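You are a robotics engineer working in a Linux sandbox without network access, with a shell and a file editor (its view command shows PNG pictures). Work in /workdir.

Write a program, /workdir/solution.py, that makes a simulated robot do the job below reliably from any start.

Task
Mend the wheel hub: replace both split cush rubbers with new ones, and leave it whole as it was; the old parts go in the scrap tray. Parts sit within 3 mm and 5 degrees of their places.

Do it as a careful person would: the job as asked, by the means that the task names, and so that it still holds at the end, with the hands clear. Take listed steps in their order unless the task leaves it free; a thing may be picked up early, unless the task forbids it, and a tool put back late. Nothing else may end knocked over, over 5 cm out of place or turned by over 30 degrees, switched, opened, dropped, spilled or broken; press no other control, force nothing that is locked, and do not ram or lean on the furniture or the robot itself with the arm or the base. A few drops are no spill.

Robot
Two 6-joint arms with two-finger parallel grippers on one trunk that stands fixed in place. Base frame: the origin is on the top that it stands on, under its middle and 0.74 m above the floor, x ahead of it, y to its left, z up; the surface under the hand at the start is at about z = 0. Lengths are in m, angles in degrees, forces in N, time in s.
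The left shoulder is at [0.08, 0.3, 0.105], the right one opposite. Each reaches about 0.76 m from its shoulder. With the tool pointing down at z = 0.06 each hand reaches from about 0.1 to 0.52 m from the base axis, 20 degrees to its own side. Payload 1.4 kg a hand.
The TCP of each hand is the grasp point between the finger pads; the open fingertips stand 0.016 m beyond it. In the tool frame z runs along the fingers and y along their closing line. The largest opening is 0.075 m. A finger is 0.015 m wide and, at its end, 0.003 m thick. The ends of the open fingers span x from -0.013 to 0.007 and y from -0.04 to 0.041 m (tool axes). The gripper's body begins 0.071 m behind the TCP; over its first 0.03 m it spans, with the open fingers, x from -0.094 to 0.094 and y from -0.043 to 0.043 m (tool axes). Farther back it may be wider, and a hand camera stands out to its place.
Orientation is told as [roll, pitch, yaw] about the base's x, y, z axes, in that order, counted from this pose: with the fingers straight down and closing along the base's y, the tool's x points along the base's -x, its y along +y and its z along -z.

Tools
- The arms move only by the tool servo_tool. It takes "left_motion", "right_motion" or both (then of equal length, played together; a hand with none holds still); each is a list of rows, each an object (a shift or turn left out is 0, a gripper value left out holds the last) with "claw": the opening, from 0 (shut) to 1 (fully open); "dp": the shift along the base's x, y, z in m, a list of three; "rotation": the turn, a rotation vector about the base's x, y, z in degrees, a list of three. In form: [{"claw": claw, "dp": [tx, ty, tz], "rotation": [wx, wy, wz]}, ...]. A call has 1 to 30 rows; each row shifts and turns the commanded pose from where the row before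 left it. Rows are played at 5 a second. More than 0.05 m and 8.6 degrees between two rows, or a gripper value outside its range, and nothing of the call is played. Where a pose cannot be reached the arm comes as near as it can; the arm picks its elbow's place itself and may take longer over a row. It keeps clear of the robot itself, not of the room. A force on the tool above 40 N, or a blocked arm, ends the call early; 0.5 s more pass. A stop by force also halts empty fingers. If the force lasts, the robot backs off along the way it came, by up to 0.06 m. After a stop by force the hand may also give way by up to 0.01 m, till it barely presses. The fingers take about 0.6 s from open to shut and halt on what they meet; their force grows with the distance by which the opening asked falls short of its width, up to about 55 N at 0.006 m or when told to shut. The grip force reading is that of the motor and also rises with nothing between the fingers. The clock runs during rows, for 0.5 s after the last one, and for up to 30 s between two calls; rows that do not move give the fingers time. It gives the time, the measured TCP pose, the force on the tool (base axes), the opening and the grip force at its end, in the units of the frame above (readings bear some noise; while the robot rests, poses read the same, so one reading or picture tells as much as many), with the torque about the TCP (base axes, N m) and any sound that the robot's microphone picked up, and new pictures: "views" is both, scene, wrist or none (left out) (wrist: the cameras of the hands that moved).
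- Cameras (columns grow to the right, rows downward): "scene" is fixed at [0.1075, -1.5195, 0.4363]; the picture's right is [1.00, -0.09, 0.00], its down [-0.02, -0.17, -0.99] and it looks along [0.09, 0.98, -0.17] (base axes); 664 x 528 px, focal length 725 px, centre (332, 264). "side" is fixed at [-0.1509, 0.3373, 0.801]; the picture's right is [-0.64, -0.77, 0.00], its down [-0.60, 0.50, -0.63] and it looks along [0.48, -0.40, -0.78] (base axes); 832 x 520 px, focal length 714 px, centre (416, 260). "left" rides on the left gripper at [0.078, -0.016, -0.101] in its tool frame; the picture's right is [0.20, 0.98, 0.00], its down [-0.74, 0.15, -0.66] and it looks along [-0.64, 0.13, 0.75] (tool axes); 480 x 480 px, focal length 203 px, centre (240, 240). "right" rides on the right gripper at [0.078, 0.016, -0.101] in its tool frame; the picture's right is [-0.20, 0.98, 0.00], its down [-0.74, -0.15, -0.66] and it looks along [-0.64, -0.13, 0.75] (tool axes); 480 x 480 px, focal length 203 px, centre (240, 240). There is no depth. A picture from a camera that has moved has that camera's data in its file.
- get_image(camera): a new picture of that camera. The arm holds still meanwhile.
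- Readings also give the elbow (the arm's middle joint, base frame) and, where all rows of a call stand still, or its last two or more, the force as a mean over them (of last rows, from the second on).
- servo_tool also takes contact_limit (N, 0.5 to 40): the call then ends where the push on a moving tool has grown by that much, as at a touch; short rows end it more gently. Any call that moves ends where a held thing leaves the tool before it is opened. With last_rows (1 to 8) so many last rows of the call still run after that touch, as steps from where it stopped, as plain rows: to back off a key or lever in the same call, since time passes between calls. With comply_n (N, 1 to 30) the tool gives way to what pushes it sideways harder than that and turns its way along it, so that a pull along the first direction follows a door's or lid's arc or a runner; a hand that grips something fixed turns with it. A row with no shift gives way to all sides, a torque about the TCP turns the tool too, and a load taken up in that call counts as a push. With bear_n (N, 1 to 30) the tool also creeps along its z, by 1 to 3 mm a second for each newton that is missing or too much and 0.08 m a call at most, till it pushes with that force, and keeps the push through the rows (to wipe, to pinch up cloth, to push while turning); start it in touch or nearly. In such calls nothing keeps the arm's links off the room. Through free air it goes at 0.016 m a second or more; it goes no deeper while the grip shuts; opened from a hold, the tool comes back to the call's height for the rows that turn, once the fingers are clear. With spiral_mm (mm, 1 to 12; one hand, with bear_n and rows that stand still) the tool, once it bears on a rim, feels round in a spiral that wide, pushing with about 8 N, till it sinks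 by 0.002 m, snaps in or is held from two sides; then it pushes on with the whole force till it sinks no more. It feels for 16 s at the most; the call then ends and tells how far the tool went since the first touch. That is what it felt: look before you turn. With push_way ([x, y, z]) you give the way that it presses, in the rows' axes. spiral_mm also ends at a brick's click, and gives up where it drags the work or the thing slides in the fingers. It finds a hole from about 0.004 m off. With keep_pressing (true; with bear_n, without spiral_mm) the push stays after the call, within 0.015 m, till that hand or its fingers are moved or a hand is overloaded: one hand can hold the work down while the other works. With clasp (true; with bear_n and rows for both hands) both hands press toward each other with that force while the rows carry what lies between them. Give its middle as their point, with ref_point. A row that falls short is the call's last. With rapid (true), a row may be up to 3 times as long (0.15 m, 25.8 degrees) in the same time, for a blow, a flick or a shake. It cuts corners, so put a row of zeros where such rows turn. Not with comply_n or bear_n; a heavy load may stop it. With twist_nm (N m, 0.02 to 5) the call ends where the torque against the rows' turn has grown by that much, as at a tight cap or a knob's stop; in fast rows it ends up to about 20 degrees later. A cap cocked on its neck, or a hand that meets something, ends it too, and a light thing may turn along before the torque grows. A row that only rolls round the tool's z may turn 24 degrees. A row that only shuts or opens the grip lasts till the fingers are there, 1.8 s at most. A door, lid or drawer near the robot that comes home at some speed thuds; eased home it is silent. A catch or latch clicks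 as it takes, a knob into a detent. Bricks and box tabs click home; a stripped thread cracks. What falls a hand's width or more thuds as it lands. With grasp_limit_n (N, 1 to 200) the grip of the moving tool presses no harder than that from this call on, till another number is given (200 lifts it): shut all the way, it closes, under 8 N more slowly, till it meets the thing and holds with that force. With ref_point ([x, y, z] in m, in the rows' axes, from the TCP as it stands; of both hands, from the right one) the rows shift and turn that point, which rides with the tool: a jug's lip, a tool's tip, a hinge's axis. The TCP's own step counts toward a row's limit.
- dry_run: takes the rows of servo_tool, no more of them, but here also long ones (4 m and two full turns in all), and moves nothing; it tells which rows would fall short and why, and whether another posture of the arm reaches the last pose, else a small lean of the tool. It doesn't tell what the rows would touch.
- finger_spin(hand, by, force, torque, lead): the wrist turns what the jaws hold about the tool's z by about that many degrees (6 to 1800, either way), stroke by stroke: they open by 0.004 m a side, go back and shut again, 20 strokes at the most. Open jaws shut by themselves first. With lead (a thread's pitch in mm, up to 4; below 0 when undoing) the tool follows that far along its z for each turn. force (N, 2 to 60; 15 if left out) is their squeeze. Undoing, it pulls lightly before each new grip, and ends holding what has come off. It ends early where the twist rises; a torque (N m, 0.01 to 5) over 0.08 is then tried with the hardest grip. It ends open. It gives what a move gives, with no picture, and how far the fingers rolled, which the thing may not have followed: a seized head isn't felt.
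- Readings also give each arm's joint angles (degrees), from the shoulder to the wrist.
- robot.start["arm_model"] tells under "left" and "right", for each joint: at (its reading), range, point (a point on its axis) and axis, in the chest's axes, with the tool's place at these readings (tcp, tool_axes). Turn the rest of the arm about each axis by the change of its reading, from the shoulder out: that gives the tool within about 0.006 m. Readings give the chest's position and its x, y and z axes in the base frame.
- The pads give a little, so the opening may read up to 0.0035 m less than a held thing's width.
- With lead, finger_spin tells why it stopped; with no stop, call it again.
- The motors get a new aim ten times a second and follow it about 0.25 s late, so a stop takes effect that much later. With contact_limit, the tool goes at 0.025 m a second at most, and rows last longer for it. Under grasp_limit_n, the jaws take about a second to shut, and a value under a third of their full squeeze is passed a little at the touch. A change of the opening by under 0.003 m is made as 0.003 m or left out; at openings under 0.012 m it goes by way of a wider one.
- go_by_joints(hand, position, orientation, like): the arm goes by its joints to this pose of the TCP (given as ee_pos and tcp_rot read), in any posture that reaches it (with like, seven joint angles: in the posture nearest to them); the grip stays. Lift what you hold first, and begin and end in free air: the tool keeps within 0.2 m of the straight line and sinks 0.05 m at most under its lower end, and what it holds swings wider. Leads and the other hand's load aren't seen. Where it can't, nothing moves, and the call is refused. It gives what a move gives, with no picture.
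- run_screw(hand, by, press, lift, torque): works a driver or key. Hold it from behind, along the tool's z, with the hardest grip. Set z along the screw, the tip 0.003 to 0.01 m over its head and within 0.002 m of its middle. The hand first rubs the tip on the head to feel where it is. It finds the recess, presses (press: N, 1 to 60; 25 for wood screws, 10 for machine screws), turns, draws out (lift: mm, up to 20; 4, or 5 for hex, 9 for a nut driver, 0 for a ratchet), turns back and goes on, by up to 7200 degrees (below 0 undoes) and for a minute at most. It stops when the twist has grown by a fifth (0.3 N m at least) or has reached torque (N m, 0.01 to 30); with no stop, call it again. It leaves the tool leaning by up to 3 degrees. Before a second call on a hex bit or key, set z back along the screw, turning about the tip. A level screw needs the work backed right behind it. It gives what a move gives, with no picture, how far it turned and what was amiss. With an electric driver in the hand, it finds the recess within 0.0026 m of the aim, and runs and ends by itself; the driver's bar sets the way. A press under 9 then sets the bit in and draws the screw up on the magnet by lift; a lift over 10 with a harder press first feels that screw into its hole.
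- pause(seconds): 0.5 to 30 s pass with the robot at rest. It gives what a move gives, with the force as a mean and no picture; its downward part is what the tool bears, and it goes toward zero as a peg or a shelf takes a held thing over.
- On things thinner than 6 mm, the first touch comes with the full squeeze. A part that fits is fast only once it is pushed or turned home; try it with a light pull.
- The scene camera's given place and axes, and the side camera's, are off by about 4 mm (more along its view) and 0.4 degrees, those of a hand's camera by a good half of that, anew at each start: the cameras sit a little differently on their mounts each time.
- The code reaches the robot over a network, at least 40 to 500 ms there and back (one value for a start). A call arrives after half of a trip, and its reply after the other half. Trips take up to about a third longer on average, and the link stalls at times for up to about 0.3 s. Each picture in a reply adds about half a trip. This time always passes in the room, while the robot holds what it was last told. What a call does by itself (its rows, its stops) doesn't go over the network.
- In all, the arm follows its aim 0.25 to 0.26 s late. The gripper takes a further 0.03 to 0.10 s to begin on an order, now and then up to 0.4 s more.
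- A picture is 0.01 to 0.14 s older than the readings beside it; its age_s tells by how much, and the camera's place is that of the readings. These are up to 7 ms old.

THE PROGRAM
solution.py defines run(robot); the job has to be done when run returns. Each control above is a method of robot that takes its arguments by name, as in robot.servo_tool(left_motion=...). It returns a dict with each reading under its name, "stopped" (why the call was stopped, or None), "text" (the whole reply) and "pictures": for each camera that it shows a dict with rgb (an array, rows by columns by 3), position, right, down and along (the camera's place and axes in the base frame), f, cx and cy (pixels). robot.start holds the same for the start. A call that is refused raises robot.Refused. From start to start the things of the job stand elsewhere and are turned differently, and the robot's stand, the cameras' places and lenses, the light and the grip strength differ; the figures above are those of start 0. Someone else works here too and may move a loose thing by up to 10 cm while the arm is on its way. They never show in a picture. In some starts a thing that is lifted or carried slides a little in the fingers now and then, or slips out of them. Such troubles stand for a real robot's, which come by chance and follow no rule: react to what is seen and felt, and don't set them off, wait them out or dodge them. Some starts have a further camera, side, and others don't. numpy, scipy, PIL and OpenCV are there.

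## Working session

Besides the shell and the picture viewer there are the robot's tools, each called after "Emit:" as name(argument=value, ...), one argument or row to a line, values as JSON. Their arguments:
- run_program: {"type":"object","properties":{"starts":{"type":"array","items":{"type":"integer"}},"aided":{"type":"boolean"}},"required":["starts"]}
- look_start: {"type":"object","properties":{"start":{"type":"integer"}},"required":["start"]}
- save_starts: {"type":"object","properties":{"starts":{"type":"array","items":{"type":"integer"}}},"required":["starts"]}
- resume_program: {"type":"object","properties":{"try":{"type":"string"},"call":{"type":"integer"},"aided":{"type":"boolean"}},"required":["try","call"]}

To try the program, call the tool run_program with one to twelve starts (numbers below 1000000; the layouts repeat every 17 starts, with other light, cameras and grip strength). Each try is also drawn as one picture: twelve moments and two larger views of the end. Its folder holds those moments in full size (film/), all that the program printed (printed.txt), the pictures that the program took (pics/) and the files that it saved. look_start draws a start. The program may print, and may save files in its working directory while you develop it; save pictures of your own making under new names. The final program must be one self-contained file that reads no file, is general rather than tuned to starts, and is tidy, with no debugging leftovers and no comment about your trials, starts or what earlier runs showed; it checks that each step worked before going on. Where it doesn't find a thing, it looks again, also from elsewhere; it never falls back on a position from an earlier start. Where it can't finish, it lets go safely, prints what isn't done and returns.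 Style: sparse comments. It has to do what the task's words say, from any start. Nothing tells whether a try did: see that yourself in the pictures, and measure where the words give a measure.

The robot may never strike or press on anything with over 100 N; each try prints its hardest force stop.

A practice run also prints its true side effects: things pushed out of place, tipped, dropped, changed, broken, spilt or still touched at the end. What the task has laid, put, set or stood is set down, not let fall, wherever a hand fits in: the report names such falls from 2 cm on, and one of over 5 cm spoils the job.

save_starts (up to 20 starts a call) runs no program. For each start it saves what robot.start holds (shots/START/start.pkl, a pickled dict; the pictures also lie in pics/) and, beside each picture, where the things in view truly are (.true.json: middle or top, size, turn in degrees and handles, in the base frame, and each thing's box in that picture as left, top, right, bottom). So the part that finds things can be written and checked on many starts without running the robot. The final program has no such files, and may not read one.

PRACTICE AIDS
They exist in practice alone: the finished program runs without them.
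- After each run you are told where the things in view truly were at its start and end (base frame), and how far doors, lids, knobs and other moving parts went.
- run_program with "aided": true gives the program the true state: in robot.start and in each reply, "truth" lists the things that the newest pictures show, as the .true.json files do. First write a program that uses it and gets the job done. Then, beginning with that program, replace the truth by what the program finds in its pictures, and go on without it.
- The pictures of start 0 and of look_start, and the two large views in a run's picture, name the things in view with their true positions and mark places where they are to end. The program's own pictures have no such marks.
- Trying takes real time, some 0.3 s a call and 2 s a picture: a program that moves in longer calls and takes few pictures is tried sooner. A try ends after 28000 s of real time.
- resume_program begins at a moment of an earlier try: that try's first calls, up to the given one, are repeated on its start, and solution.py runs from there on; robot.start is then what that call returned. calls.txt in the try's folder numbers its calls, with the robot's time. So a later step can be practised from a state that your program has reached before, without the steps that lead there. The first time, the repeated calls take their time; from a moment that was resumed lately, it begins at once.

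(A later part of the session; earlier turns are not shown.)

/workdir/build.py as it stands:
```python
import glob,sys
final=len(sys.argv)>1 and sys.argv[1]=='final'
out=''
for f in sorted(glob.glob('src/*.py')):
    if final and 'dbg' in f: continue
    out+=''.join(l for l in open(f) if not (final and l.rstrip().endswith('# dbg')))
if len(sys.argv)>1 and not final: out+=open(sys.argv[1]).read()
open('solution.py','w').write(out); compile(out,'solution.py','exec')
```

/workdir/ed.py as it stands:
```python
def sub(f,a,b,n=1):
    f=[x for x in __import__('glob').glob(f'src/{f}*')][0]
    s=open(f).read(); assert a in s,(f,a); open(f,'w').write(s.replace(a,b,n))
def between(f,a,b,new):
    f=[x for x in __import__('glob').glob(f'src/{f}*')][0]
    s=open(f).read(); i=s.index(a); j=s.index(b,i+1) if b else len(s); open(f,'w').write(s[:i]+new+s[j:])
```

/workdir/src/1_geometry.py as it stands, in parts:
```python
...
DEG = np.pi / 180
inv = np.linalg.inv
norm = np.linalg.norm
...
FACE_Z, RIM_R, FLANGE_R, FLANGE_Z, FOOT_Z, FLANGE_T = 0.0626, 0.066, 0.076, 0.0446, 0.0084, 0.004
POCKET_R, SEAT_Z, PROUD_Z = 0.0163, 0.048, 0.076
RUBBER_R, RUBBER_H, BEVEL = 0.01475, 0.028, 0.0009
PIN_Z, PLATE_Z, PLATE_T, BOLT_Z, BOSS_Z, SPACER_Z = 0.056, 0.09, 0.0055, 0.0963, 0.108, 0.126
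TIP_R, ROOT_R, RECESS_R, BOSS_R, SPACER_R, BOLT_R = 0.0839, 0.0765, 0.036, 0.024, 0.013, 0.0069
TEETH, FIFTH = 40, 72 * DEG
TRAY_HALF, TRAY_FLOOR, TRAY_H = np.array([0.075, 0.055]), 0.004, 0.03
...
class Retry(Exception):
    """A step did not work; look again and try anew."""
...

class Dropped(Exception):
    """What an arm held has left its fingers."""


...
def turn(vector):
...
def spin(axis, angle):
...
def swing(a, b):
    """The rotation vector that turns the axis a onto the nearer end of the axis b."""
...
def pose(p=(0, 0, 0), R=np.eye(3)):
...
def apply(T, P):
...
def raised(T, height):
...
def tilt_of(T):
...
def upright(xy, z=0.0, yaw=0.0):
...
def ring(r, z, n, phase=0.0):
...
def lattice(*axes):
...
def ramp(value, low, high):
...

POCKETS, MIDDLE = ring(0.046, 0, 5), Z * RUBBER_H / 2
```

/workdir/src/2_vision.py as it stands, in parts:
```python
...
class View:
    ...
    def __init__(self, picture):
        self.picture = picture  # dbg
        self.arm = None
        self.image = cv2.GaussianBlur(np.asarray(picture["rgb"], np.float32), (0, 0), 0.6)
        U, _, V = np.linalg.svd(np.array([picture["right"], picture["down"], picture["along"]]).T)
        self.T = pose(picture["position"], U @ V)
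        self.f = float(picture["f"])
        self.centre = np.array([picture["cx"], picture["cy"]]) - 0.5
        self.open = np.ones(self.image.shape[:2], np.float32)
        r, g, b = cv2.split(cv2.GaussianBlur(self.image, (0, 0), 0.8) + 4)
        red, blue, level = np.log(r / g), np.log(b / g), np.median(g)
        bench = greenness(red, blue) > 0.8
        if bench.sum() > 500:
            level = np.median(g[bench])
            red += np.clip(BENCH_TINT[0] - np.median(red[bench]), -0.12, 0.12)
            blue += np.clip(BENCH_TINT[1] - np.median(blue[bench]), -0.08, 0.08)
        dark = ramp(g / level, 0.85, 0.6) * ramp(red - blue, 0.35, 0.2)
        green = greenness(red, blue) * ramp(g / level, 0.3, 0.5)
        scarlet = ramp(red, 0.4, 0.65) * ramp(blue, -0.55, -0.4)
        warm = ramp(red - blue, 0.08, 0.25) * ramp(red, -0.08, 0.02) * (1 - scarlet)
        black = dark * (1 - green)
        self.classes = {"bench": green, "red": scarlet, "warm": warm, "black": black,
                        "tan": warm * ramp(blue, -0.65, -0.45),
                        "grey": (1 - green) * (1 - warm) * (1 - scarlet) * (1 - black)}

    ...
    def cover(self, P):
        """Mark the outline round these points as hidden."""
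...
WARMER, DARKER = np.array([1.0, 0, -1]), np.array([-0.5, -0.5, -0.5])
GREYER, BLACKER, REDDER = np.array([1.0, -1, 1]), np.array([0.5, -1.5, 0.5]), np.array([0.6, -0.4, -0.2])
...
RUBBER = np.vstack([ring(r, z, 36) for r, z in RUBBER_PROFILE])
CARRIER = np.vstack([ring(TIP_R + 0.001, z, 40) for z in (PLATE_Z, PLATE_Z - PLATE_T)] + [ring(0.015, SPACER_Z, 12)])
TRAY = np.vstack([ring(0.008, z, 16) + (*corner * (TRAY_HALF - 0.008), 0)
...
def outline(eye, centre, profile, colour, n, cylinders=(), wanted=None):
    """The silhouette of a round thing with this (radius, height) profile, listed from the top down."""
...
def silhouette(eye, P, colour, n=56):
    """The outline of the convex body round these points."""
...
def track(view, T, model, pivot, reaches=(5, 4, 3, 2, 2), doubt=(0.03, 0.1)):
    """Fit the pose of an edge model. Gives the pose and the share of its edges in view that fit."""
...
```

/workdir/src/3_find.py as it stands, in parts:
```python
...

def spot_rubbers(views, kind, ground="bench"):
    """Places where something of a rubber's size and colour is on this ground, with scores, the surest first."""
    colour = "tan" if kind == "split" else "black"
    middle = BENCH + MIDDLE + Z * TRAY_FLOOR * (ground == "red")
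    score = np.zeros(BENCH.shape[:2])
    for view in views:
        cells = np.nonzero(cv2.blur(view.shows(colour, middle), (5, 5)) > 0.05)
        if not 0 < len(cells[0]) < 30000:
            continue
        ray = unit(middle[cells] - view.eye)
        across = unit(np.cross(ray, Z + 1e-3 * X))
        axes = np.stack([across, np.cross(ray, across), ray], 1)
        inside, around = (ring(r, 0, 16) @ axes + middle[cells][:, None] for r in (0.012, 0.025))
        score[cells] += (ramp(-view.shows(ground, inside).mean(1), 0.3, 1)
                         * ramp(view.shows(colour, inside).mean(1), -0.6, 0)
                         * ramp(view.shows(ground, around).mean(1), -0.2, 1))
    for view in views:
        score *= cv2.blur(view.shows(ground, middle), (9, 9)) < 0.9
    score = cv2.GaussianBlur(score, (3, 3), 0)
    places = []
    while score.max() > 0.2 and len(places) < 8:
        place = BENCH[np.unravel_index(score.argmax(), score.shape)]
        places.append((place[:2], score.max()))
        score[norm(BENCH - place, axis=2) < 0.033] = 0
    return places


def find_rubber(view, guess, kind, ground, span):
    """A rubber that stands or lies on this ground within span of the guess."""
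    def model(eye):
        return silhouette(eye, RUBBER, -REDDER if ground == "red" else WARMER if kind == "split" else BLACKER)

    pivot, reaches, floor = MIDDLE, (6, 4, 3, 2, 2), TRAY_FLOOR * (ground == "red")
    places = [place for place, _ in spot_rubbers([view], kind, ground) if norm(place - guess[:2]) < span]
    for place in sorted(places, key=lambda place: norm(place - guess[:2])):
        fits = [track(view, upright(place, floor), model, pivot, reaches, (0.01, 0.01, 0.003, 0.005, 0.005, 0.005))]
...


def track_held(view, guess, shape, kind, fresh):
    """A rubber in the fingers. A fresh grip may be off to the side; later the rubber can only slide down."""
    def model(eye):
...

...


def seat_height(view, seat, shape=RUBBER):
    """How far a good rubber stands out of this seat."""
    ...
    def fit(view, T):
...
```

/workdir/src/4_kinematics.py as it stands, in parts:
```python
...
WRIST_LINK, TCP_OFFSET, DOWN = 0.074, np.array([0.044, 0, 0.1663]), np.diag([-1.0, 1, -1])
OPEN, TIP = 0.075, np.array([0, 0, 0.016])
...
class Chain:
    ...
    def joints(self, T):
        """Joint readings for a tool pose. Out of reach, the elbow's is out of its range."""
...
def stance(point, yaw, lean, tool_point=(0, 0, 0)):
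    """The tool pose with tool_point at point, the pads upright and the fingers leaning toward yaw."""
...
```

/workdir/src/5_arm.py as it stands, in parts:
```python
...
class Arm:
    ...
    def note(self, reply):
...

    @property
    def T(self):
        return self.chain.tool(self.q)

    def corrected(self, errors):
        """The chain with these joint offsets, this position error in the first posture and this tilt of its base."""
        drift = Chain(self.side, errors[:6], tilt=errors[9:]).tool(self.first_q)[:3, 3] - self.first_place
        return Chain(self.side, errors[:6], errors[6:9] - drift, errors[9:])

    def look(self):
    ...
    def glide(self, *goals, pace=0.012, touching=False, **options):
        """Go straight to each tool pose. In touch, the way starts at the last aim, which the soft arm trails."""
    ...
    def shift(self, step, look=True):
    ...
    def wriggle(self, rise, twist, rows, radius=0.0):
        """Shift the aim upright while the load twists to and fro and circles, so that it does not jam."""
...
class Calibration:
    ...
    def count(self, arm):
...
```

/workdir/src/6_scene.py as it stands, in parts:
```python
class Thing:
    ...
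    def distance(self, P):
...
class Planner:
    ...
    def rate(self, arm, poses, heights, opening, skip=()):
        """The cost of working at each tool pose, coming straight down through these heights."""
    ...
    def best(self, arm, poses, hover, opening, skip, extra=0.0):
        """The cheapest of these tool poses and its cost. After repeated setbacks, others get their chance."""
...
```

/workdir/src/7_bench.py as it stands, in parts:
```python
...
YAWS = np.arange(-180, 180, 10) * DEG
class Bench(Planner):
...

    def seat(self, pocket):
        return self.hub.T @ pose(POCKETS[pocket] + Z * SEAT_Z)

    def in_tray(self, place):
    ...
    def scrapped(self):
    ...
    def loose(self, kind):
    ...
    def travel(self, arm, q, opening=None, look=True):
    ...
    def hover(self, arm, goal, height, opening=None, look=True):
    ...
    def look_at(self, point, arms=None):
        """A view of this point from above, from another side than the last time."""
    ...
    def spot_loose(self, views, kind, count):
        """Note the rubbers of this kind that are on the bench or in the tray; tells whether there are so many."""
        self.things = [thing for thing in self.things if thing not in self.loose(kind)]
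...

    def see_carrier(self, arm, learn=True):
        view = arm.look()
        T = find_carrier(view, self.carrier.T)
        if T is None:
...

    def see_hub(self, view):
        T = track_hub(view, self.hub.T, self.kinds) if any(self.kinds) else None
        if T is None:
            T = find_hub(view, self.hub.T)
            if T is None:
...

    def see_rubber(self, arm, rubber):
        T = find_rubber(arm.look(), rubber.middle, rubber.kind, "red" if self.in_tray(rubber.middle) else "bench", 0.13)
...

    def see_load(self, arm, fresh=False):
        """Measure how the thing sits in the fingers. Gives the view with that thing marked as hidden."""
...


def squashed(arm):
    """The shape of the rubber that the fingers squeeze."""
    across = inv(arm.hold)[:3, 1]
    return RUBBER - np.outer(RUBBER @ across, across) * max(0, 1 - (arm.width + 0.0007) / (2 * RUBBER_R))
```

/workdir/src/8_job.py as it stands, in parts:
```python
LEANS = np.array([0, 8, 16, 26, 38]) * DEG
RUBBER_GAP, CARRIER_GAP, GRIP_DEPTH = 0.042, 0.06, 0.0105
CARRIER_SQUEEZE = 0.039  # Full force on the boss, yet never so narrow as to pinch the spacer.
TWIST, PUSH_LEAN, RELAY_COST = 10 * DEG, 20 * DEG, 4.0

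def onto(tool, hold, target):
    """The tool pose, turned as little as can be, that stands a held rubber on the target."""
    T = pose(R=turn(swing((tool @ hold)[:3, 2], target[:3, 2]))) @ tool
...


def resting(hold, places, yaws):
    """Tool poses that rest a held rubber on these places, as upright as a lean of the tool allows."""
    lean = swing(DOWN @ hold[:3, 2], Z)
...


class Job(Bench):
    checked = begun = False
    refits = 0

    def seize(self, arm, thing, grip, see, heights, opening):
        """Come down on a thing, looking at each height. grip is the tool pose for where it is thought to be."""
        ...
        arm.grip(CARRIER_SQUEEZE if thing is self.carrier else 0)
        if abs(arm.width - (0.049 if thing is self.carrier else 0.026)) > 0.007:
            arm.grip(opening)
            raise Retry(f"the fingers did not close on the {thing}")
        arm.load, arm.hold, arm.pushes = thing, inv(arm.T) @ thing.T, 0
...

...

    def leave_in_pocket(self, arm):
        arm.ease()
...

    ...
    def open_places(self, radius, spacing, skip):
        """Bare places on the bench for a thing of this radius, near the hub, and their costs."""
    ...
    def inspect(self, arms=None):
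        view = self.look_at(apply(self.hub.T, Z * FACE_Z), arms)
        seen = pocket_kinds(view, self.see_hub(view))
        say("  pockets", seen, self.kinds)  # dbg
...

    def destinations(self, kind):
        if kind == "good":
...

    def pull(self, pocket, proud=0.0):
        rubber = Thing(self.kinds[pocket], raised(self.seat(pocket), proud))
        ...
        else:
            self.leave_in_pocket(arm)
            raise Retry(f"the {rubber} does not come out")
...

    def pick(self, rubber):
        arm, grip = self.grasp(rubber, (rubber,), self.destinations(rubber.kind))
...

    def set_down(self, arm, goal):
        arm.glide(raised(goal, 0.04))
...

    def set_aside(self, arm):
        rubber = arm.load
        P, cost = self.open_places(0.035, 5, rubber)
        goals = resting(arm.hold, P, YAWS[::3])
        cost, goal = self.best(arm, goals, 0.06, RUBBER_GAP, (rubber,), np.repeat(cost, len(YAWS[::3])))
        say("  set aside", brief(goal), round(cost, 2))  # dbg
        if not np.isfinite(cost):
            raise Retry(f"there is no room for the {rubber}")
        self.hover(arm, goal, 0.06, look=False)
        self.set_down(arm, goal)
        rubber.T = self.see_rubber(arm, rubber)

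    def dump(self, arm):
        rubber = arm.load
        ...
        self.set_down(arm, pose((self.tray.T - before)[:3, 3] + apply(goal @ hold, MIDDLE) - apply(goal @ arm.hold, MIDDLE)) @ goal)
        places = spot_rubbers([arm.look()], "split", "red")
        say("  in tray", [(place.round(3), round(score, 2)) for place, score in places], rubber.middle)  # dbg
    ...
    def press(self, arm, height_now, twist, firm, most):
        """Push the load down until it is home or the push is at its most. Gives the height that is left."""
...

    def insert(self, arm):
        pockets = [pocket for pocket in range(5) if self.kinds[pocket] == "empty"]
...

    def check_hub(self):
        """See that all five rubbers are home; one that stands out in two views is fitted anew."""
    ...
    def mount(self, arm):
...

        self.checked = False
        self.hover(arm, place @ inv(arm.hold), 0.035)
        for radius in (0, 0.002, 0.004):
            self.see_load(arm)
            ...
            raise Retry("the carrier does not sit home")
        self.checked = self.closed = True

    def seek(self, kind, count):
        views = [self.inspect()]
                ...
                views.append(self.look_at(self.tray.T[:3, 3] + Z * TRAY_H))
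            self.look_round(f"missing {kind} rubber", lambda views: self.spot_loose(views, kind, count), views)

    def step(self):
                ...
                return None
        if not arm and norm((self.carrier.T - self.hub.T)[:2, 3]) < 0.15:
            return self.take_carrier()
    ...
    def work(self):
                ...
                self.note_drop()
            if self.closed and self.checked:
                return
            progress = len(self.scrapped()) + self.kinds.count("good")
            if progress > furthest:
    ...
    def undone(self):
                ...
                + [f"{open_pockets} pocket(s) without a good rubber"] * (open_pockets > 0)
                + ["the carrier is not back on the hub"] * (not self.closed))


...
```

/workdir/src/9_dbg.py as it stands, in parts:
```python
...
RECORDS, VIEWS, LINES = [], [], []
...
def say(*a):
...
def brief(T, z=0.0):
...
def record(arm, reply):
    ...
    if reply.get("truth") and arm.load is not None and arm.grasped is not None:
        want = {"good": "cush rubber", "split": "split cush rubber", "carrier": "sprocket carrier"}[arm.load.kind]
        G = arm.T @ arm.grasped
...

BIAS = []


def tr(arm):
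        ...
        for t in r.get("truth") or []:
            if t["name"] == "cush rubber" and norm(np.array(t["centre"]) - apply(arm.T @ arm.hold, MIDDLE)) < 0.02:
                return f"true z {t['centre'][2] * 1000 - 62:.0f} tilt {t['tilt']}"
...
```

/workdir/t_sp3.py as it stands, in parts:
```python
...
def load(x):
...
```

View /workdir/v/a.png

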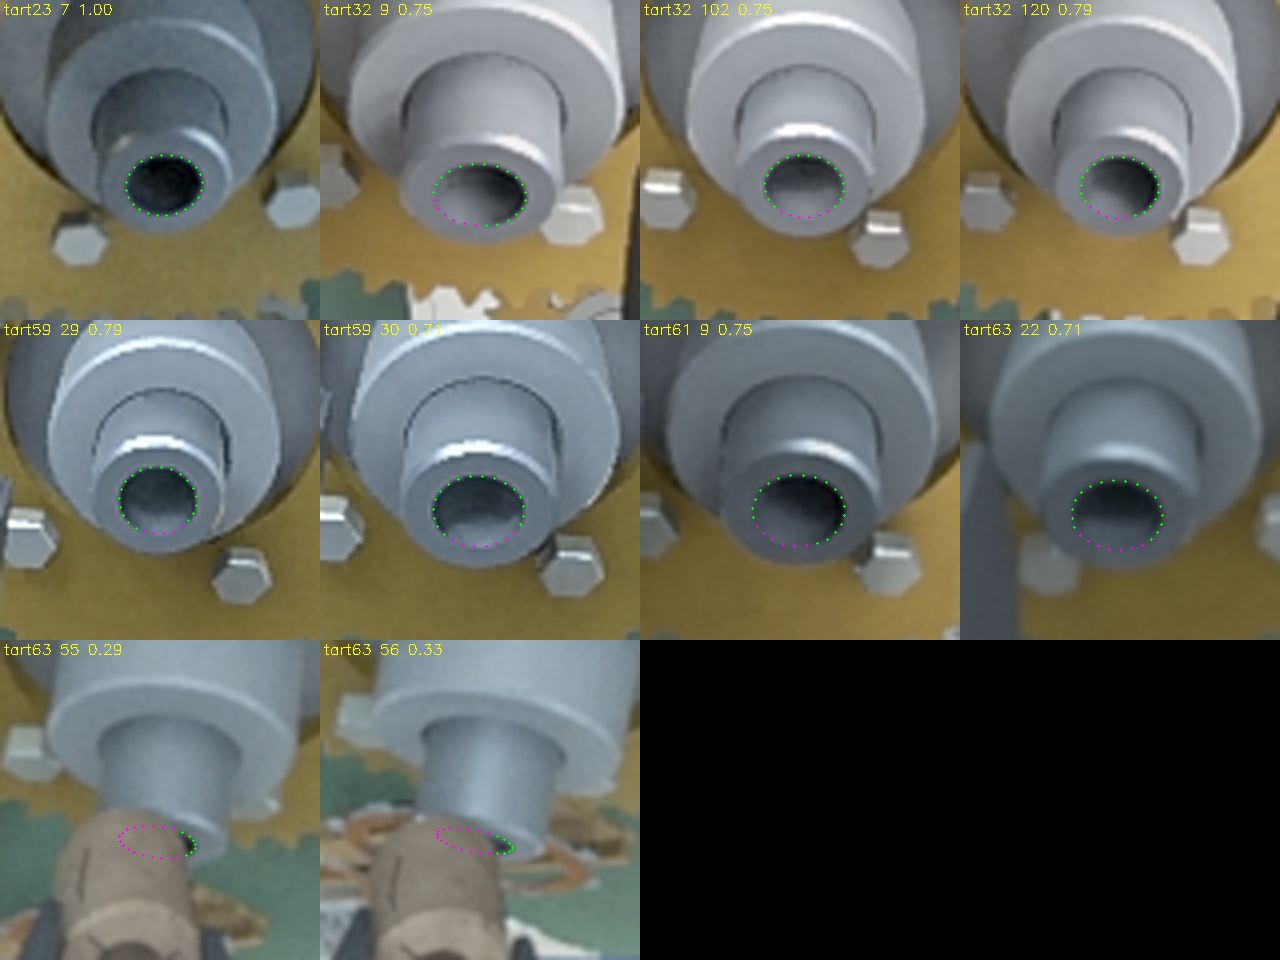

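```bash
cd /workdir && cp -r src src_v2 && python3 - <<'E'
from ed import *
import re
# geometry
sub('1','''POCKETS, MIDDLE = ring(0.046, 0, 5), Z * RUBBER_H / 2
''','''POCKETS, MIDDLE = ring(0.046, 0, 5), Z * RUBBER_H / 2
SEATS, BOSS = np.vstack([POCKETS + Z * SEAT_Z, Z * (SPACER_Z - RUBBER_H)]), 5
''')
sub('1','''TIP_R, ROOT_R, RECESS_R, BOSS_R, SPACER_R, BOLT_R = 0.0839, 0.0765, 0.036, 0.024, 0.013, 0.0069''','''TIP_R, ROOT_R, RECESS_R, BOSS_R, SPACER_R, BORE_R, BOLT_R = 0.0839, 0.0765, 0.036, 0.024, 0.013, 0.0073, 0.0069''')
# vision
sub('2','''        black = dark * (1 - green)
        self.classes = {"bench": green, "red": scarlet, "warm": warm, "black": black,
                        "tan": warm * ramp(blue, -0.65, -0.45),
                        "grey": (1 - green) * (1 - warm) * (1 - scarlet) * (1 - black)}''','''        black, neutral = dark * (1 - green), (1 - green) * (1 - warm) * (1 - scarlet)
        self.classes = {"bench": green, "red": scarlet, "warm": warm, "tan": warm * ramp(blue, -0.65, -0.45),
                        "black": black, "neutral": neutral, "grey": neutral * (1 - black)}''')
sub('2','''CARRIER = np.vstack(''','''
# Colour class, colour step from the bench and radius of the pieces, which are all of one height.
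PIECES = {"good": ("black", BLACKER, RUBBER_R), "split": ("tan", WARMER, RUBBER_R), "spacer": ("neutral", GREYER, SPACER_R)}
CARRIER = np.vstack(''')
# find
sub('3','''def spot_rubbers(views, kind, ground="bench"):
    """Places where something of a rubber's size and colour is on this ground, with scores, the surest first."""
    colour = "tan" if kind == "split" else "black"
''','''def spot_pieces(views, kind, ground):
    """Places where something of this kind's size and colour is on this ground, with scores, the surest first."""
    colour, _, radius = PIECES[kind]
''')
sub('3','for r in (0.012, 0.025))','for r in (0.81 * radius, 0.025))')
between('3','def find_rubber','def track_held','''def find_piece(view, guess, kind, ground, span):
    """A rubber or the spacer, standing or lying on this ground within span of the guess."""
    _, step, radius = PIECES[kind]

    def model(eye):
        return silhouette(eye, RUBBER * (radius / RUBBER_R, radius / RUBBER_R, 1), -REDDER if ground == "red" else step)

    pivot, reaches, floor = MIDDLE, (6, 4, 3, 2, 2), TRAY_FLOOR * (ground == "red")
    places = [place for place, _ in spot_pieces([view], kind, ground) if norm(place - guess[:2]) < span]
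    for place in sorted(places, key=lambda place: norm(place - guess[:2])):
        fits = [track(view, upright(place, floor), model, pivot, reaches, (0.01, 0.01, 0.003, 0.005, 0.005, 0.005))]
        if fits[0][1] < 0.9:
            for yaw in np.arange(0, 180, 20) * DEG:
                T = upright(place, floor + radius, yaw) @ pose(R=spin(Y, np.pi / 2)) @ pose(-pivot)
                fits.append(track(view, T, model, pivot, reaches, (0.01, 0.01, 0.003, 0.005, 0.005, 0.3)))
        T, quality = max(fits, key=lambda fit: fit[1])
        say("      rubber", brief(T, 0.014), [round(float(fit[1]), 2) for fit in fits])  # dbg
        track(view, T, model, pivot, (2,), (1e-5, 1e-5))  # dbg
        view.drawn = view.drawn[-1:]  # dbg
        if quality > 0.65 and abs(apply(T, pivot)[2] - floor - RUBBER_H / 2) < 0.012:
            return T
    return None


def spacer_seated(view, carrier):
    """Whether the spacer's bore shows where it belongs."""
    _, quality = track(view, carrier, lambda eye: outline(eye, 0 * Z, [(BORE_R, SPACER_Z)], DARKER, 24),
                       Z * SPACER_Z, (4, 3, 2, 2), (0.002, 0.002, 1e-4, 1e-4, 1e-4, 1e-4))
    say("  spacer", round(quality, 2))  # dbg
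    return quality > 0.55


''')
sub('3','"""A rubber in the fingers. A fresh grip may be off to the side; later the rubber can only slide down."""','"""A piece in the fingers. A fresh grip may be off to the side; later the piece can only slide down."""')
# bench
sub('7','''    def seat(self, pocket):
        return self.hub.T @ pose(POCKETS[pocket] + Z * SEAT_Z)
''','''    @property
    def wheel(self):
        return (self.hub, self.carrier) if self.closed else (self.hub,)

    def seat(self, number):
        return self.hub.T @ pose(SEATS[number])
''')
sub('7','"""Note the rubbers of this kind','"""Note the pieces of this kind')
sub('7','spot_rubbers(','spot_pieces(')
sub('7','''    def see_carrier(self, arm, learn=True):
        view = arm.look()
''','''    def see_carrier(self, view, learn=True):
''')
sub('7','''    def see_hub(self, view):
''','''    def see_hub(self, view):
        if self.closed:
            return self.see_carrier(view, learn=not view.arm.load)
''')
between('7','    def see_rubber','    def see_load','''    def see_piece(self, arm, piece):
        T = find_piece(arm.look(), piece.middle, piece.kind, "red" if self.in_tray(piece.middle) else "bench", 0.13)
        if T is None:
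            self.things.remove(piece)
            raise Retry(f"the {piece} is not in sight")
        return pose(apply(T, MIDDLE), turn(swing(piece.T[:3, 2], T[:3, 2])) @ piece.T[:3, :3]) @ pose(-MIDDLE)

''')
between('7','def squashed',None,'''def squashed(arm):
    """The shape of the piece that the fingers squeeze."""
    across, radius = inv(arm.hold)[:3, 1], PIECES[arm.load.kind][2]
    shape = RUBBER * (radius / RUBBER_R, radius / RUBBER_R, 1)
    return shape - np.outer(shape @ across, across) * max(0, 1 - (arm.width + 0.0007) / (2 * radius))
''')
E
grep -n "rubber\b" src/8_job.py | wc -l; grep -n "see_carrier\|see_rubber\|spot_rubbers" src/*.py e_*.py t_plan.py
```

```text
34
src/7_bench.py:173:    def see_carrier(self, view, learn=True):
src/7_bench.py:188:            return self.see_carrier(view, learn=not view.arm.load)
src/8_job.py:82:        self.seize(arm, self.carrier, grip, lambda: self.see_carrier(arm), (0.05, 0.016), CARRIER_GAP)
src/8_job.py:127:        self.see_carrier(arm)
src/8_job.py:197:        self.seize(arm, rubber, grip, lambda: self.see_rubber(arm, rubber), (0.09, 0.02), RUBBER_GAP)
src/8_job.py:221:        rubber.T = self.see_rubber(arm, rubber)
src/8_job.py:242:        places = spot_rubbers([arm.look()], "split", "red")
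src/8_job.py:341:        T = inv(place) @ self.see_carrier(arm, learn=False)
```

```bash
cd /workdir && python3 - <<'E'
from ed import *
sub('8','''RUBBER_GAP, CARRIER_GAP, GRIP_DEPTH = 0.042, 0.06, 0.0105
''','''RUBBER_GAP, CARRIER_GAP, GRIP_DEPTH = 0.042, 0.06, 0.0105
WIDTHS = {"good": (0.019, 0.033), "split": (0.019, 0.033), "spacer": (0.019, 0.04), "carrier": (0.042, 0.056)}
''')
sub('8','that stands a held rubber on the target','that stands a held piece on the target')
sub('8','that rest a held rubber on these places','that rest a held piece on these places')
sub('8','''    checked = begun = False
''','''    checked = begun = spacer_home = False
''')
sub('8','''        if abs(arm.width - (0.049 if thing is self.carrier else 0.026)) > 0.007:
''','''        if not WIDTHS[thing.kind][0] < arm.width < WIDTHS[thing.kind][1]:
''')
sub('8','def leave_in_pocket','def leave_in_seat'); sub('8','self.leave_in_pocket','self.leave_in_seat',5)
sub('8','lambda: self.see_carrier(arm), (0.05','lambda: self.see_carrier(arm.look()), (0.05')
sub('8','''        self.see_carrier(arm)
''','''        self.see_carrier(arm.look())
''')
sub('8','''        T = inv(place) @ self.see_carrier(arm, learn=False)
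''','''        view = arm.look()
        T = inv(place) @ self.see_carrier(view, learn=False)
''')
sub('8','''        self.checked = self.closed = True
''','''        self.checked = self.closed = True
        self.spacer_home = spacer_seated(view, self.carrier.T)
''')
sub('8','''        view = self.look_at(apply(self.hub.T, Z * FACE_Z), arms)
        seen =''','''        view = self.look_at(apply(self.hub.T, Z * (PLATE_Z if self.closed else FACE_Z)), arms)
        if self.closed:
            self.spacer_home = spacer_seated(view, self.see_hub(view))
            return view
        seen =''')
between('8','    def destinations','    def pull','''    def vacant(self):
        return [BOSS] if self.closed else [pocket for pocket in range(5) if self.kinds[pocket] == "empty"]

    def destinations(self, kind):
        if kind != "split":
            return [self.seat(number) for number in self.vacant()]
        places = [self.tray.T @ pose((x, 0, TRAY_FLOOR)) for x in (0.028, -0.028, 0.042, -0.042)]
        return [T for T in places if all(thing.distance(T[:3, 3]) > 0.025 for thing in self.scrapped())][:2]

    def grasp(self, piece, skip, targets):
        """The cheapest arm and tool pose for taking a piece that is then to go to one of the targets."""
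        axis, to_fit = piece.T[:3, 2], piece.kind != "split"
        options = []
        for arm, lean in itertools.product(self.arms, LEANS):
            if abs(axis[2]) > 0.7:
                tip = Z * (RUBBER_H / 2 - GRIP_DEPTH + 0.004 * np.sin(lean))
                grips = pose(piece.middle, turn(swing(Z, axis))) @ stance(tip, YAWS, lean, TIP)
                places = np.vstack([stance(apply(T, MIDDLE + tip), YAWS, lean, TIP) for T in targets])
                onward = self.best(arm, places, 0.045, RUBBER_GAP, self.wheel + (piece,))[0] + 4 * lean
                onward += RELAY_COST * (to_fit and lean > PUSH_LEAN)
            else:
                yaw, tilt = lattice(np.arctan2(axis[1], axis[0]) + [0, np.pi], [lean, -lean]).T
                grips = stance(piece.middle, yaw, tilt, 0.011 * Z)
                onward = 4 * (LEANS[-1] - lean if to_fit else lean)
            cost, grip = self.best(arm, grips, 0.045, RUBBER_GAP, skip)
            options.append((cost + min(onward, RELAY_COST + lean), arm, grip))
        cost, arm, grip = min(options, key=lambda option: option[0])
        say("  grasp", piece, arm.name, round(cost, 2), "lean", round(tilt_of(grip @ pose(R=DOWN)) / DEG), (arm.chain.joints(grip) / DEG).round())  # dbg
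        if not np.isfinite(cost):
            raise Retry(f"no arm reaches the {piece}")
        return arm, grip

''')
between('8','    def pick','    def set_down','''    def pick(self, piece):
        arm, grip = self.grasp(piece, (piece,), self.destinations(piece.kind))
        if self.calibration.count(arm) < 3:
            self.inspect([arm])
        self.seize(arm, piece, grip, lambda: self.see_piece(arm, piece), (0.09, 0.02), RUBBER_GAP)
        self.see_load(arm, fresh=True)
        arm.glide(raised(arm.T, 0.06), look=True)
        self.see_load(arm)

''')
between('8','    def set_aside','    def dump','''    def set_aside(self, arm):
        piece = arm.load
        P, cost = self.open_places(0.035, 5, piece)
        goals = resting(arm.hold, P, YAWS[::3])
        cost, goal = self.best(arm, goals, 0.06, RUBBER_GAP, (piece,), np.repeat(cost, len(YAWS[::3])))
        say("  set aside", brief(goal), round(cost, 2))  # dbg
        if not np.isfinite(cost):
            raise Retry(f"there is no room for the {piece}")
        self.hover(arm, goal, 0.06, look=False)
        self.set_down(arm, goal)
        piece.T = self.see_piece(arm, piece)

''')
sub('8','spot_rubbers(','spot_pieces(')
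between('8','    def insert','    def check_hub','''    def note(self, number, kind):
        if number != BOSS:
            self.kinds[number] = kind

    def insert(self, arm):
        lean = norm(swing(arm.hold[:3, 2], Z))
        options = [(*self.best(arm, resting(arm.hold, self.seat(number)[None, :3, 3], YAWS), 0.045, RUBBER_GAP,
                               self.wheel + (arm.load,)), number) for number in self.vacant()]
        cost, goal, number = min(options, key=lambda option: option[0])
        say("  insert", number, round(cost, 2), round(lean / DEG))  # dbg
        if cost + 3 * lean > RELAY_COST + 1 or lean > PUSH_LEAN or arm.pushes > 1:
            return self.set_aside(arm)

        def offset():
            view, held = arm.look(), arm.T @ arm.hold
            view.cover(apply(held, RUBBER * 1.05))
            self.see_hub(view)
            return apply(held, MIDDLE) - apply(self.seat(number), MIDDLE)

        self.hover(arm, goal, 0.045)
        planned, mouth = self.hub.T, (BOSS_Z if number == BOSS else FACE_Z) - SEATS[number, 2]
        if norm((self.see_hub(self.see_load(arm)) - planned)[:3, 3]) > 0.02:
            raise Retry("the hub is not where it was thought to be")
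        arm.glide(raised(onto(arm.T, arm.hold, self.seat(number)), mouth + 0.0114), look=True)
        off = offset()
        for height in (0.0064, 0.0034, 0.0024):
            arm.shift(Z * (mouth + height) - off)
            off = offset()
            say("   line", len(RECORDS) - 2, (np.r_[arm.T[:3, :2].T @ (off * (1, 1, 0)), off[2]] * 1000).round(1), tr(arm))  # dbg
            if norm(off[:2]) < 0.0012:
                break
        self.note(number, None)
        arm.pushes += 1
        arm.wriggle(mouth - 0.0066 - off[2], TWIST, 24, radius=0.0022)
        off = offset()
        say("   entry", len(RECORDS) - 2, (np.r_[arm.T[:3, :2].T @ (off * (1, 1, 0)), off[2]] * 1000).round(1), tr(arm), arm.force)  # dbg
        if off[2] > mouth - 0.0016 or self.press(arm, lambda: offset()[2], TWIST, 17, 33) > 0.006:
            self.note(number, "empty")
            raise Retry(f"the {arm.load} does not go into its seat")
        self.leave_in_seat(arm)
        self.note(number, "good")
        view = arm.look()  # dbg
        self.see_hub(view)  # dbg
        say("  seat error", round(1000 * seat_height(view, self.seat(number)), 1))  # dbg

''')
sub('8','''    def seek(self, kind, count):''','''    def clear_boss(self):
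        """Feel for a spacer that is cocked in the boss, and lay it on the bench."""
        place = pose(SEATS[BOSS] - 0.005 * Z)
        spacer = Thing("spacer", self.hub.T @ place)
        arm, grip = self.grasp(spacer, self.wheel, [spacer.T])
        self.seize(arm, spacer, grip, lambda: self.see_hub(arm.look()) @ place, (0.05, 0.025), CARRIER_GAP)
        arm.glide(raised(arm.T, 0.04), pace=0.006)
        self.set_aside(arm)

    def restore_spacer(self, arm):
        if arm:
            return self.insert(arm)
        if self.loose("spacer"):
            return self.pick(self.loose("spacer")[0])
        views = [self.inspect() for _ in range(2) if not self.spacer_home]
        if not self.spacer_home and not self.spot_loose(views, "spacer", 1):
            try:
                self.clear_boss()
            except Empty:
                self.seek("spacer", 1)

    def seek(self, kind, count):''')
sub('8','''f"missing {kind} rubber"''','''"spacer" if kind == "spacer" else f"missing {kind} rubber"''')
sub('8','''        if not arm and norm((self.carrier.T - self.hub.T)''','''        if self.closed and self.checked:
            return self.restore_spacer(arm)
        if not arm and norm((self.carrier.T - self.hub.T)''')
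sub('8','''        self.checked = False
        if thing is self.carrier:
            thing.missing''','''        self.checked = self.closed and self.checked
        if thing is self.carrier:
            thing.missing''')
sub('8','''            if self.closed and self.checked:
                return
''','''            if self.closed and self.checked and self.spacer_home:
                return
''')
sub('8','''                + ["the carrier is not back on the hub"] * (not self.closed))''','''                + ["the carrier is not back on the hub"] * (not self.closed)
                + ["the spacer is not seen in the carrier"] * (self.closed and self.checked and not self.spacer_home))''')
sub('8','''            raise Retry(f"the fingers did not close on the {thing}")''','''            raise Empty(f"the fingers did not close on the {thing}")''')
sub('1','''class Dropped(''','''class Empty(Retry):
    """The fingers did not find what they were to take."""


class Dropped(''')
sub('9','''{"good": "cush rubber", ''','''{"spacer": "axle spacer", "good": "cush rubber", ''')
sub('9','''BIAS = []

''','')
sub('9','''t["name"] == "cush rubber" and norm''','''t["name"] in ("cush rubber", "axle spacer") and norm''')
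E
cat > e_spacer.py <<'E'


_survey = Job.survey


def survey(self):
    """Takes the spacer out and lays it on the bench, tilted."""
    _survey(self)
    self.checked = self.begun = True
    self.kinds = ["good"] * 5
    _set_down = self.set_down
    rng = np.random.default_rng(int(abs(sum(self.robot.start["left_ee_pos"]) + 3 * sum(self.robot.start["right_tcp_rot"])) * 1e4))

    def set_down(arm, goal):
        self.set_down = _set_down
        R = spin(goal[:3, 1], rng.choice([0, 55 * DEG, 55 * DEG]))
        middle = apply(goal @ arm.hold, MIDDLE)
        for sign in (1, -1):
            tilted = pose(middle + 0.004 * Z, R if sign > 0 else R.T) @ pose(-middle) @ goal
            if np.isfinite(self.rate(arm, tilted[None], (0, 0.04), RUBBER_GAP, (arm.load,))[0]):
                say("! tilt", round(tilt_of(R) / DEG))
                arm.glide(raised(goal, 0.04), raised(tilted, 0.04))
                return _set_down(arm, tilted)
        return _set_down(arm, goal)
    self.set_down = set_down
    try:
        self.clear_boss()
    except Retry as e:
        say("!", e)
    self.things = [t for t in self.things if t.kind != "spacer"]
    for arm in self.arms:
        self.travel(arm, arm.home)


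Job.survey = survey
E
python3 build.py e_spacer.py
```

```text
(no output)
```

Emit:
run_program(
  starts=[69,70,71,72,73,74],
  aided=true,
)

```text
start 69: the program ran to its end; ended at 170 s after 65 calls; force stops 0; side effects: none; picture: runs/027_start69/film.png
truly, at the start (base frame, m): cush rubber middle [0.091, 0.09, 0.014], turned 154.0 degrees; cush rubber middle [0.162, 0.176, 0.014], turned 131.0 degrees; sprocket carrier middle [0.26, 0.0, 0.082], turned -90.0 degrees; axle spacer middle [0.26, 0.0, 0.112], turned -90.0 degrees; scrap tray top [0.251, 0.291, 0.004], turned 160.0 degrees; cork friction plate middle [0.365, -0.4, 0.016], turned -12.0 degrees; cork friction plate middle [0.205, -0.4, 0.016], turned -64.0 degrees; scrap tray middle [0.251, 0.291, 0.015], turned 160.0 degrees; ribbed board middle [0.365, -0.48, 0.007], turned -90.0 degrees; ribbed board middle [0.205, -0.48, 0.007], turned -90.0 degrees; wheel hub leaflet middle [0.495, -0.089, 0.133], turned -95.0 degrees; cork friction plate middle [0.365, -0.56, 0.016], turned -38.0 degrees; cork friction plate middle [0.205, -0.56, 0.016], turned -90.0 degrees; wheel hub middle [0.26, 0.0, 0.033], turned -90.0 degrees
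truly, at the end (base frame, m): cush rubber middle [0.091, 0.09, 0.014], turned 154.0 degrees; cush rubber middle [0.162, 0.176, 0.014], turned 131.0 degrees; sprocket carrier middle [0.26, 0.0, 0.082], turned -90.0 degrees; axle spacer middle [0.26, 0.0, 0.112], turned -37.0 degrees; scrap tray top [0.251, 0.291, 0.004], turned 160.0 degrees; cork friction plate middle [0.205, -0.4, 0.016], turned -64.0 degrees; scrap tray middle [0.251, 0.291, 0.015], turned 160.0 degrees; ribbed board middle [0.205, -0.48, 0.007], turned -90.0 degrees; cork friction plate middle [0.365, -0.4, 0.016], turned -12.0 degrees; cork friction plate middle [0.205, -0.56, 0.016], turned -90.0 degrees; ribbed board middle [0.365, -0.48, 0.007], turned -90.0 degrees; cork friction plate middle [0.365, -0.56, 0.016], turned -38.0 degrees; wheel hub middle [0.26, 0.0, 0.033], turned -90.0 degrees; parts board middle [0.38, -0.75, 0.011], turned -90.0 degrees; wheel hub leaflet middle [0.495, -0.089, 0.133], turned -95.0 degrees
! the spacer is not in sight
! 36 the spacer is not in sight
! 40 the spacer is not in sight

start 70: the program ran to its end; ended at 462 s after 166 calls; force stops 0; side effects: none; picture: runs/027_start70/film.png
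truly, at the start (base frame, m): cush rubber middle [0.423, -0.063, 0.014], turned 127.0 degrees; cush rubber middle [0.203, -0.166, 0.014], turned 132.0 degrees; cush rubber middle [0.324, -0.094, 0.062], turned -90.0 degrees; sprocket carrier middle [0.31, -0.05, 0.082], turned -90.0 degrees; axle spacer middle [0.31, -0.05, 0.112], turned -90.0 degrees; split cush rubber middle [0.273, -0.077, 0.062], turned -90.0 degrees; scrap tray top [0.351, 0.139, 0.004], turned -40.0 degrees; cork friction plate middle [0.415, -0.45, 0.016], turned -12.0 degrees; scrap tray middle [0.351, 0.139, 0.015], turned -40.0 degrees; cork friction plate middle [0.255, -0.45, 0.016], turned -64.0 degrees; ribbed board middle [0.415, -0.53, 0.007], turned -90.0 degrees; wheel hub middle [0.31, -0.05, 0.033], turned -90.0 degrees; ribbed board middle [0.255, -0.53, 0.007], turned -90.0 degrees; wheel hub leaflet middle [0.583, -0.027, 0.133], turned -89.0 degrees; cork friction plate middle [0.415, -0.61, 0.016], turned -38.0 degrees; cork friction plate middle [0.255, -0.61, 0.016], turned -90.0 degrees
truly, at the end (base frame, m): cush rubber middle [0.423, -0.063, 0.014], turned 127.0 degrees; cush rubber middle [0.273, -0.023, 0.062], turned -90.0 degrees; cush rubber middle [0.203, -0.166, 0.014], turned 132.0 degrees; sprocket carrier middle [0.31, -0.05, 0.082], turned -90.0 degrees; axle spacer middle [0.154, 0.019, 0.014], turned -50.0 degrees; scrap tray top [0.351, 0.139, 0.004], turned -40.0 degrees; cork friction plate middle [0.255, -0.45, 0.016], turned -64.0 degrees; ribbed board middle [0.255, -0.53, 0.007], turned -90.0 degrees; cork friction plate middle [0.415, -0.45, 0.016], turned -12.0 degrees; cork friction plate middle [0.255, -0.61, 0.016], turned -90.0 degrees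; scrap tray middle [0.351, 0.139, 0.015], turned -40.0 degrees; ribbed board middle [0.415, -0.53, 0.007], turned -90.0 degrees; cork friction plate middle [0.415, -0.61, 0.016], turned -38.0 degrees; wheel hub middle [0.31, -0.05, 0.033], turned -90.0 degrees
! tilt 0
! the spacer is not in sight
! 38 the spacer is not in sight
! 54 the spacer is not in sight
! 70 the spacer is not in sight
! 86 the spacer is not in sight
! 103 the spacer is not in sight
! 117 the spacer is not in sight
! 133 the spacer is not in sight
! 150 the spacer is not in sight
! 163 no arm reaches the spacer
! 163 no arm reaches the spacer
! 163 no arm reaches the spacer
Not finished (no arm reaches the spacer): 2 split rubber(s) not in the scrap tray; the spacer is not seen in the carrier

start 71: the program ran to its end; ended at 143 s after 59 calls; force stops 0; side effects: none; picture: runs/027_start71/film.png
truly, at the start (base frame, m): cush rubber middle [0.075, 0.091, 0.014], turned -122.0 degrees; cush rubber middle [0.189, 0.14, 0.014], turned 139.0 degrees; cush rubber middle [0.324, -0.044, 0.062], turned -90.0 degrees; sprocket carrier middle [0.31, 0.0, 0.082], turned -90.0 degrees; axle spacer middle [0.31, 0.0, 0.112], turned -90.0 degrees; scrap tray top [0.36, 0.22, 0.004], turned -90.0 degrees; scrap tray middle [0.36, 0.22, 0.015], turned -90.0 degrees; cork friction plate middle [0.415, -0.4, 0.016], turned -12.0 degrees; cork friction plate middle [0.255, -0.4, 0.016], turned -64.0 degrees; ribbed board middle [0.415, -0.48, 0.007], turned -90.0 degrees; ribbed board middle [0.255, -0.48, 0.007], turned -90.0 degrees; cork friction plate middle [0.415, -0.56, 0.016], turned -38.0 degrees; cork friction plate middle [0.255, -0.56, 0.016], turned -90.0 degrees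; wheel hub middle [0.31, 0.0, 0.033], turned -90.0 degrees; wheel hub leaflet middle [0.542, -0.001, 0.133], turned -88.0 degrees
truly, at the end (base frame, m): cush rubber middle [0.075, 0.091, 0.014], turned -122.0 degrees; cush rubber middle [0.189, 0.14, 0.014], turned 139.0 degrees; cush rubber middle [0.324, -0.044, 0.062], turned -90.0 degrees; sprocket carrier middle [0.31, 0.0, 0.082], turned -90.0 degrees; axle spacer middle [0.31, 0.0, 0.112], turned -82.0 degrees; scrap tray top [0.36, 0.22, 0.004], turned -90.0 degrees; cork friction plate middle [0.255, -0.4, 0.016], turned -64.0 degrees; ribbed board middle [0.255, -0.48, 0.007], turned -90.0 degrees; cork friction plate middle [0.255, -0.56, 0.016], turned -90.0 degrees; scrap tray middle [0.36, 0.22, 0.015], turned -90.0 degrees; cork friction plate middle [0.415, -0.4, 0.016], turned -12.0 degrees; ribbed board middle [0.415, -0.48, 0.007], turned -90.0 degrees; cork friction plate middle [0.415, -0.56, 0.016], turned -38.0 degrees; wheel hub middle [0.31, 0.0, 0.033], turned -90.0 degrees; parts board middle [0.43, -0.75, 0.011], turned -90.0 degrees
! tilt 0

start 72: the program ran to its end; ended at 378 s after 139 calls; force stops 0; side effects: none; picture: runs/027_start72/film.png
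truly, at the start (base frame, m): cush rubber middle [0.439, -0.122, 0.014], turned -99.0 degrees; cush rubber middle [0.208, 0.093, 0.014], turned -34.0 degrees; cush rubber middle [0.324, -0.094, 0.062], turned -90.0 degrees; sprocket carrier middle [0.31, -0.05, 0.082], turned -90.0 degrees; axle spacer middle [0.31, -0.05, 0.112], turned -90.0 degrees; split cush rubber middle [0.273, -0.077, 0.062], turned -90.0 degrees; scrap tray top [0.36, 0.17, 0.004], turned -90.0 degrees; scrap tray middle [0.36, 0.17, 0.015], turned -90.0 degrees; cork friction plate middle [0.415, -0.45, 0.016], turned -12.0 degrees; cork friction plate middle [0.255, -0.45, 0.016], turned -64.0 degrees; ribbed board middle [0.415, -0.53, 0.007], turned -90.0 degrees; wheel hub middle [0.31, -0.05, 0.033], turned -90.0 degrees; wheel hub leaflet middle [0.592, -0.071, 0.133], turned -91.0 degrees; ribbed board middle [0.255, -0.53, 0.007], turned -90.0 degrees; cork friction plate middle [0.415, -0.61, 0.016], turned -38.0 degrees; cork friction plate middle [0.255, -0.61, 0.016], turned -90.0 degrees
truly, at the end (base frame, m): cush rubber middle [0.439, -0.122, 0.014], turned -99.0 degrees; cush rubber middle [0.273, -0.023, 0.062], turned -90.0 degrees; cush rubber middle [0.208, 0.093, 0.014], turned -34.0 degrees; cush rubber middle [0.324, -0.094, 0.062], turned -90.0 degrees; sprocket carrier middle [0.31, -0.05, 0.082], turned -90.0 degrees; axle spacer middle [0.31, -0.051, 0.112], turned 34.0 degrees; split cush rubber middle [0.273, -0.077, 0.062], turned -90.0 degrees; scrap tray top [0.36, 0.17, 0.004], turned -90.0 degrees; cork friction plate middle [0.255, -0.45, 0.016], turned -64.0 degrees; ribbed board middle [0.255, -0.53, 0.007], turned -90.0 degrees; scrap tray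 middle [0.36, 0.17, 0.015], turned -90.0 degrees; cork friction plate middle [0.415, -0.45, 0.016], turned -12.0 degrees; cork friction plate middle [0.255, -0.61, 0.016], turned -90.0 degrees; ribbed board middle [0.415, -0.53, 0.007], turned -90.0 degrees; cork friction plate middle [0.415, -0.61, 0.016], turned -38.0 degrees; wheel hub middle [0.31, -0.05, 0.033], turned -90.0 degrees
! 36 the spacer is not in sight
! 61 dropped
! 80 the spacer is not where it was thought to be
! 92 the spacer is not in sight
! 117 the spacer does not go into its seat

start 73: the program ran to its end; ended at 140 s after 56 calls; force stops 0; side effects: none; picture: runs/027_start73/film.png
truly, at the start (base frame, m): cush rubber middle [0.126, 0.102, 0.014], turned -93.0 degrees; cush rubber middle [0.118, 0.048, 0.014], turned -139.0 degrees; sprocket carrier middle [0.31, -0.05, 0.082], turned -90.0 degrees; axle spacer middle [0.31, -0.05, 0.112], turned -90.0 degrees; scrap tray top [0.36, 0.17, 0.004], turned -90.0 degrees; scrap tray middle [0.36, 0.17, 0.015], turned -90.0 degrees; cork friction plate middle [0.415, -0.45, 0.016], turned -12.0 degrees; cork friction plate middle [0.255, -0.45, 0.016], turned -64.0 degrees; ribbed board middle [0.415, -0.53, 0.007], turned -90.0 degrees; wheel hub middle [0.31, -0.05, 0.033], turned -90.0 degrees; wheel hub leaflet middle [0.558, 0.065, 0.133], turned -89.0 degrees; ribbed board middle [0.255, -0.53, 0.007], turned -90.0 degrees; cork friction plate middle [0.415, -0.61, 0.016], turned -38.0 degrees; cork friction plate middle [0.255, -0.61, 0.016], turned -90.0 degrees
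truly, at the end (base frame, m): cush rubber middle [0.126, 0.102, 0.014], turned -93.0 degrees; cush rubber middle [0.273, -0.023, 0.062], turned -90.0 degrees; cush rubber middle [0.118, 0.048, 0.014], turned -139.0 degrees; sprocket carrier middle [0.31, -0.05, 0.082], turned -90.0 degrees; axle spacer middle [0.31, -0.05, 0.112], turned -100.0 degrees; scrap tray top [0.36, 0.17, 0.004], turned -90.0 degrees; cork friction plate middle [0.255, -0.45, 0.016], turned -64.0 degrees; ribbed board middle [0.255, -0.53, 0.007], turned -90.0 degrees; cork friction plate middle [0.255, -0.61, 0.016], turned -90.0 degrees; cork friction plate middle [0.415, -0.45, 0.016], turned -12.0 degrees; scrap tray middle [0.36, 0.17, 0.015], turned -90.0 degrees; ribbed board middle [0.415, -0.53, 0.007], turned -90.0 degrees; cork friction plate middle [0.415, -0.61, 0.016], turned -38.0 degrees; wheel hub middle [0.31, -0.05, 0.033], turned -90.0 degrees; wheel hub leaflet middle [0.558, 0.065, 0.133], turned -89.0 degrees
! tilt 0

start 74: the program ran to its end; ended at 689 s after 207 calls; force stops 0; side effects: none; picture: runs/027_start74/film.png
truly, at the start (base frame, m): cush rubber middle [0.341, -0.165, 0.014], turned 27.0 degrees; cush rubber middle [0.286, 0.109, 0.014], turned 170.0 degrees; sprocket carrier middle [0.31, -0.05, 0.082], turned -90.0 degrees; axle spacer middle [0.31, -0.05, 0.112], turned -90.0 degrees; scrap tray top [0.239, 0.27, 0.004], turned -27.0 degrees; cork friction plate middle [0.415, -0.45, 0.016], turned -12.0 degrees; scrap tray middle [0.239, 0.27, 0.015], turned -27.0 degrees; cork friction plate middle [0.255, -0.45, 0.016], turned -64.0 degrees; wheel hub leaflet middle [0.556, -0.108, 0.133], turned -81.0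 degrees; ribbed board middle [0.415, -0.53, 0.007], turned -90.0 degrees; wheel hub middle [0.31, -0.05, 0.033], turned -90.0 degrees; ribbed board middle [0.255, -0.53, 0.007], turned -90.0 degrees; cork friction plate middle [0.415, -0.61, 0.016], turned -38.0 degrees; cork friction plate middle [0.255, -0.61, 0.016], turned -90.0 degrees
truly, at the end (base frame, m): cush rubber middle [0.341, -0.165, 0.014], turned 27.0 degrees; cush rubber middle [0.273, -0.023, 0.062], turned -90.0 degrees; cush rubber middle [0.286, 0.109, 0.014], turned 170.0 degrees; sprocket carrier middle [0.31, -0.05, 0.082], turned -90.0 degrees; axle spacer middle [0.152, 0.02, 0.014], turned -50.0 degrees; scrap tray top [0.239, 0.27, 0.004], turned -27.0 degrees; cork friction plate middle [0.255, -0.45, 0.016], turned -64.0 degrees; scrap tray middle [0.239, 0.27, 0.015], turned -27.0 degrees; ribbed board middle [0.255, -0.53, 0.007], turned -90.0 degrees; cork friction plate middle [0.415, -0.45, 0.016], turned -12.0 degrees; cork friction plate middle [0.255, -0.61, 0.016], turned -90.0 degrees; ribbed board middle [0.415, -0.53, 0.007], turned -90.0 degrees; cork friction plate middle [0.415, -0.61, 0.016], turned -38.0 degrees; wheel hub middle [0.31, -0.05, 0.033], turned -90.0 degrees
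! the spacer is not in sight
! 36 the spacer is not in sight
! 53 the spacer is not in sight
! 69 the spacer is not in sight
! 85 the spacer is not in sight
! 101 the spacer is not in sight
! 115 the spacer is not in sight
! 131 the spacer is not in sight
! 147 the spacer is not in sight
! 166 the spacer is not in sight
! 187 the spacer is not in sight
! 204 the spacer is not in sight
Not finished (the spacer is not in sight): 2 split rubber(s) not in the scrap tray; the spacer is not seen in the carrier
```

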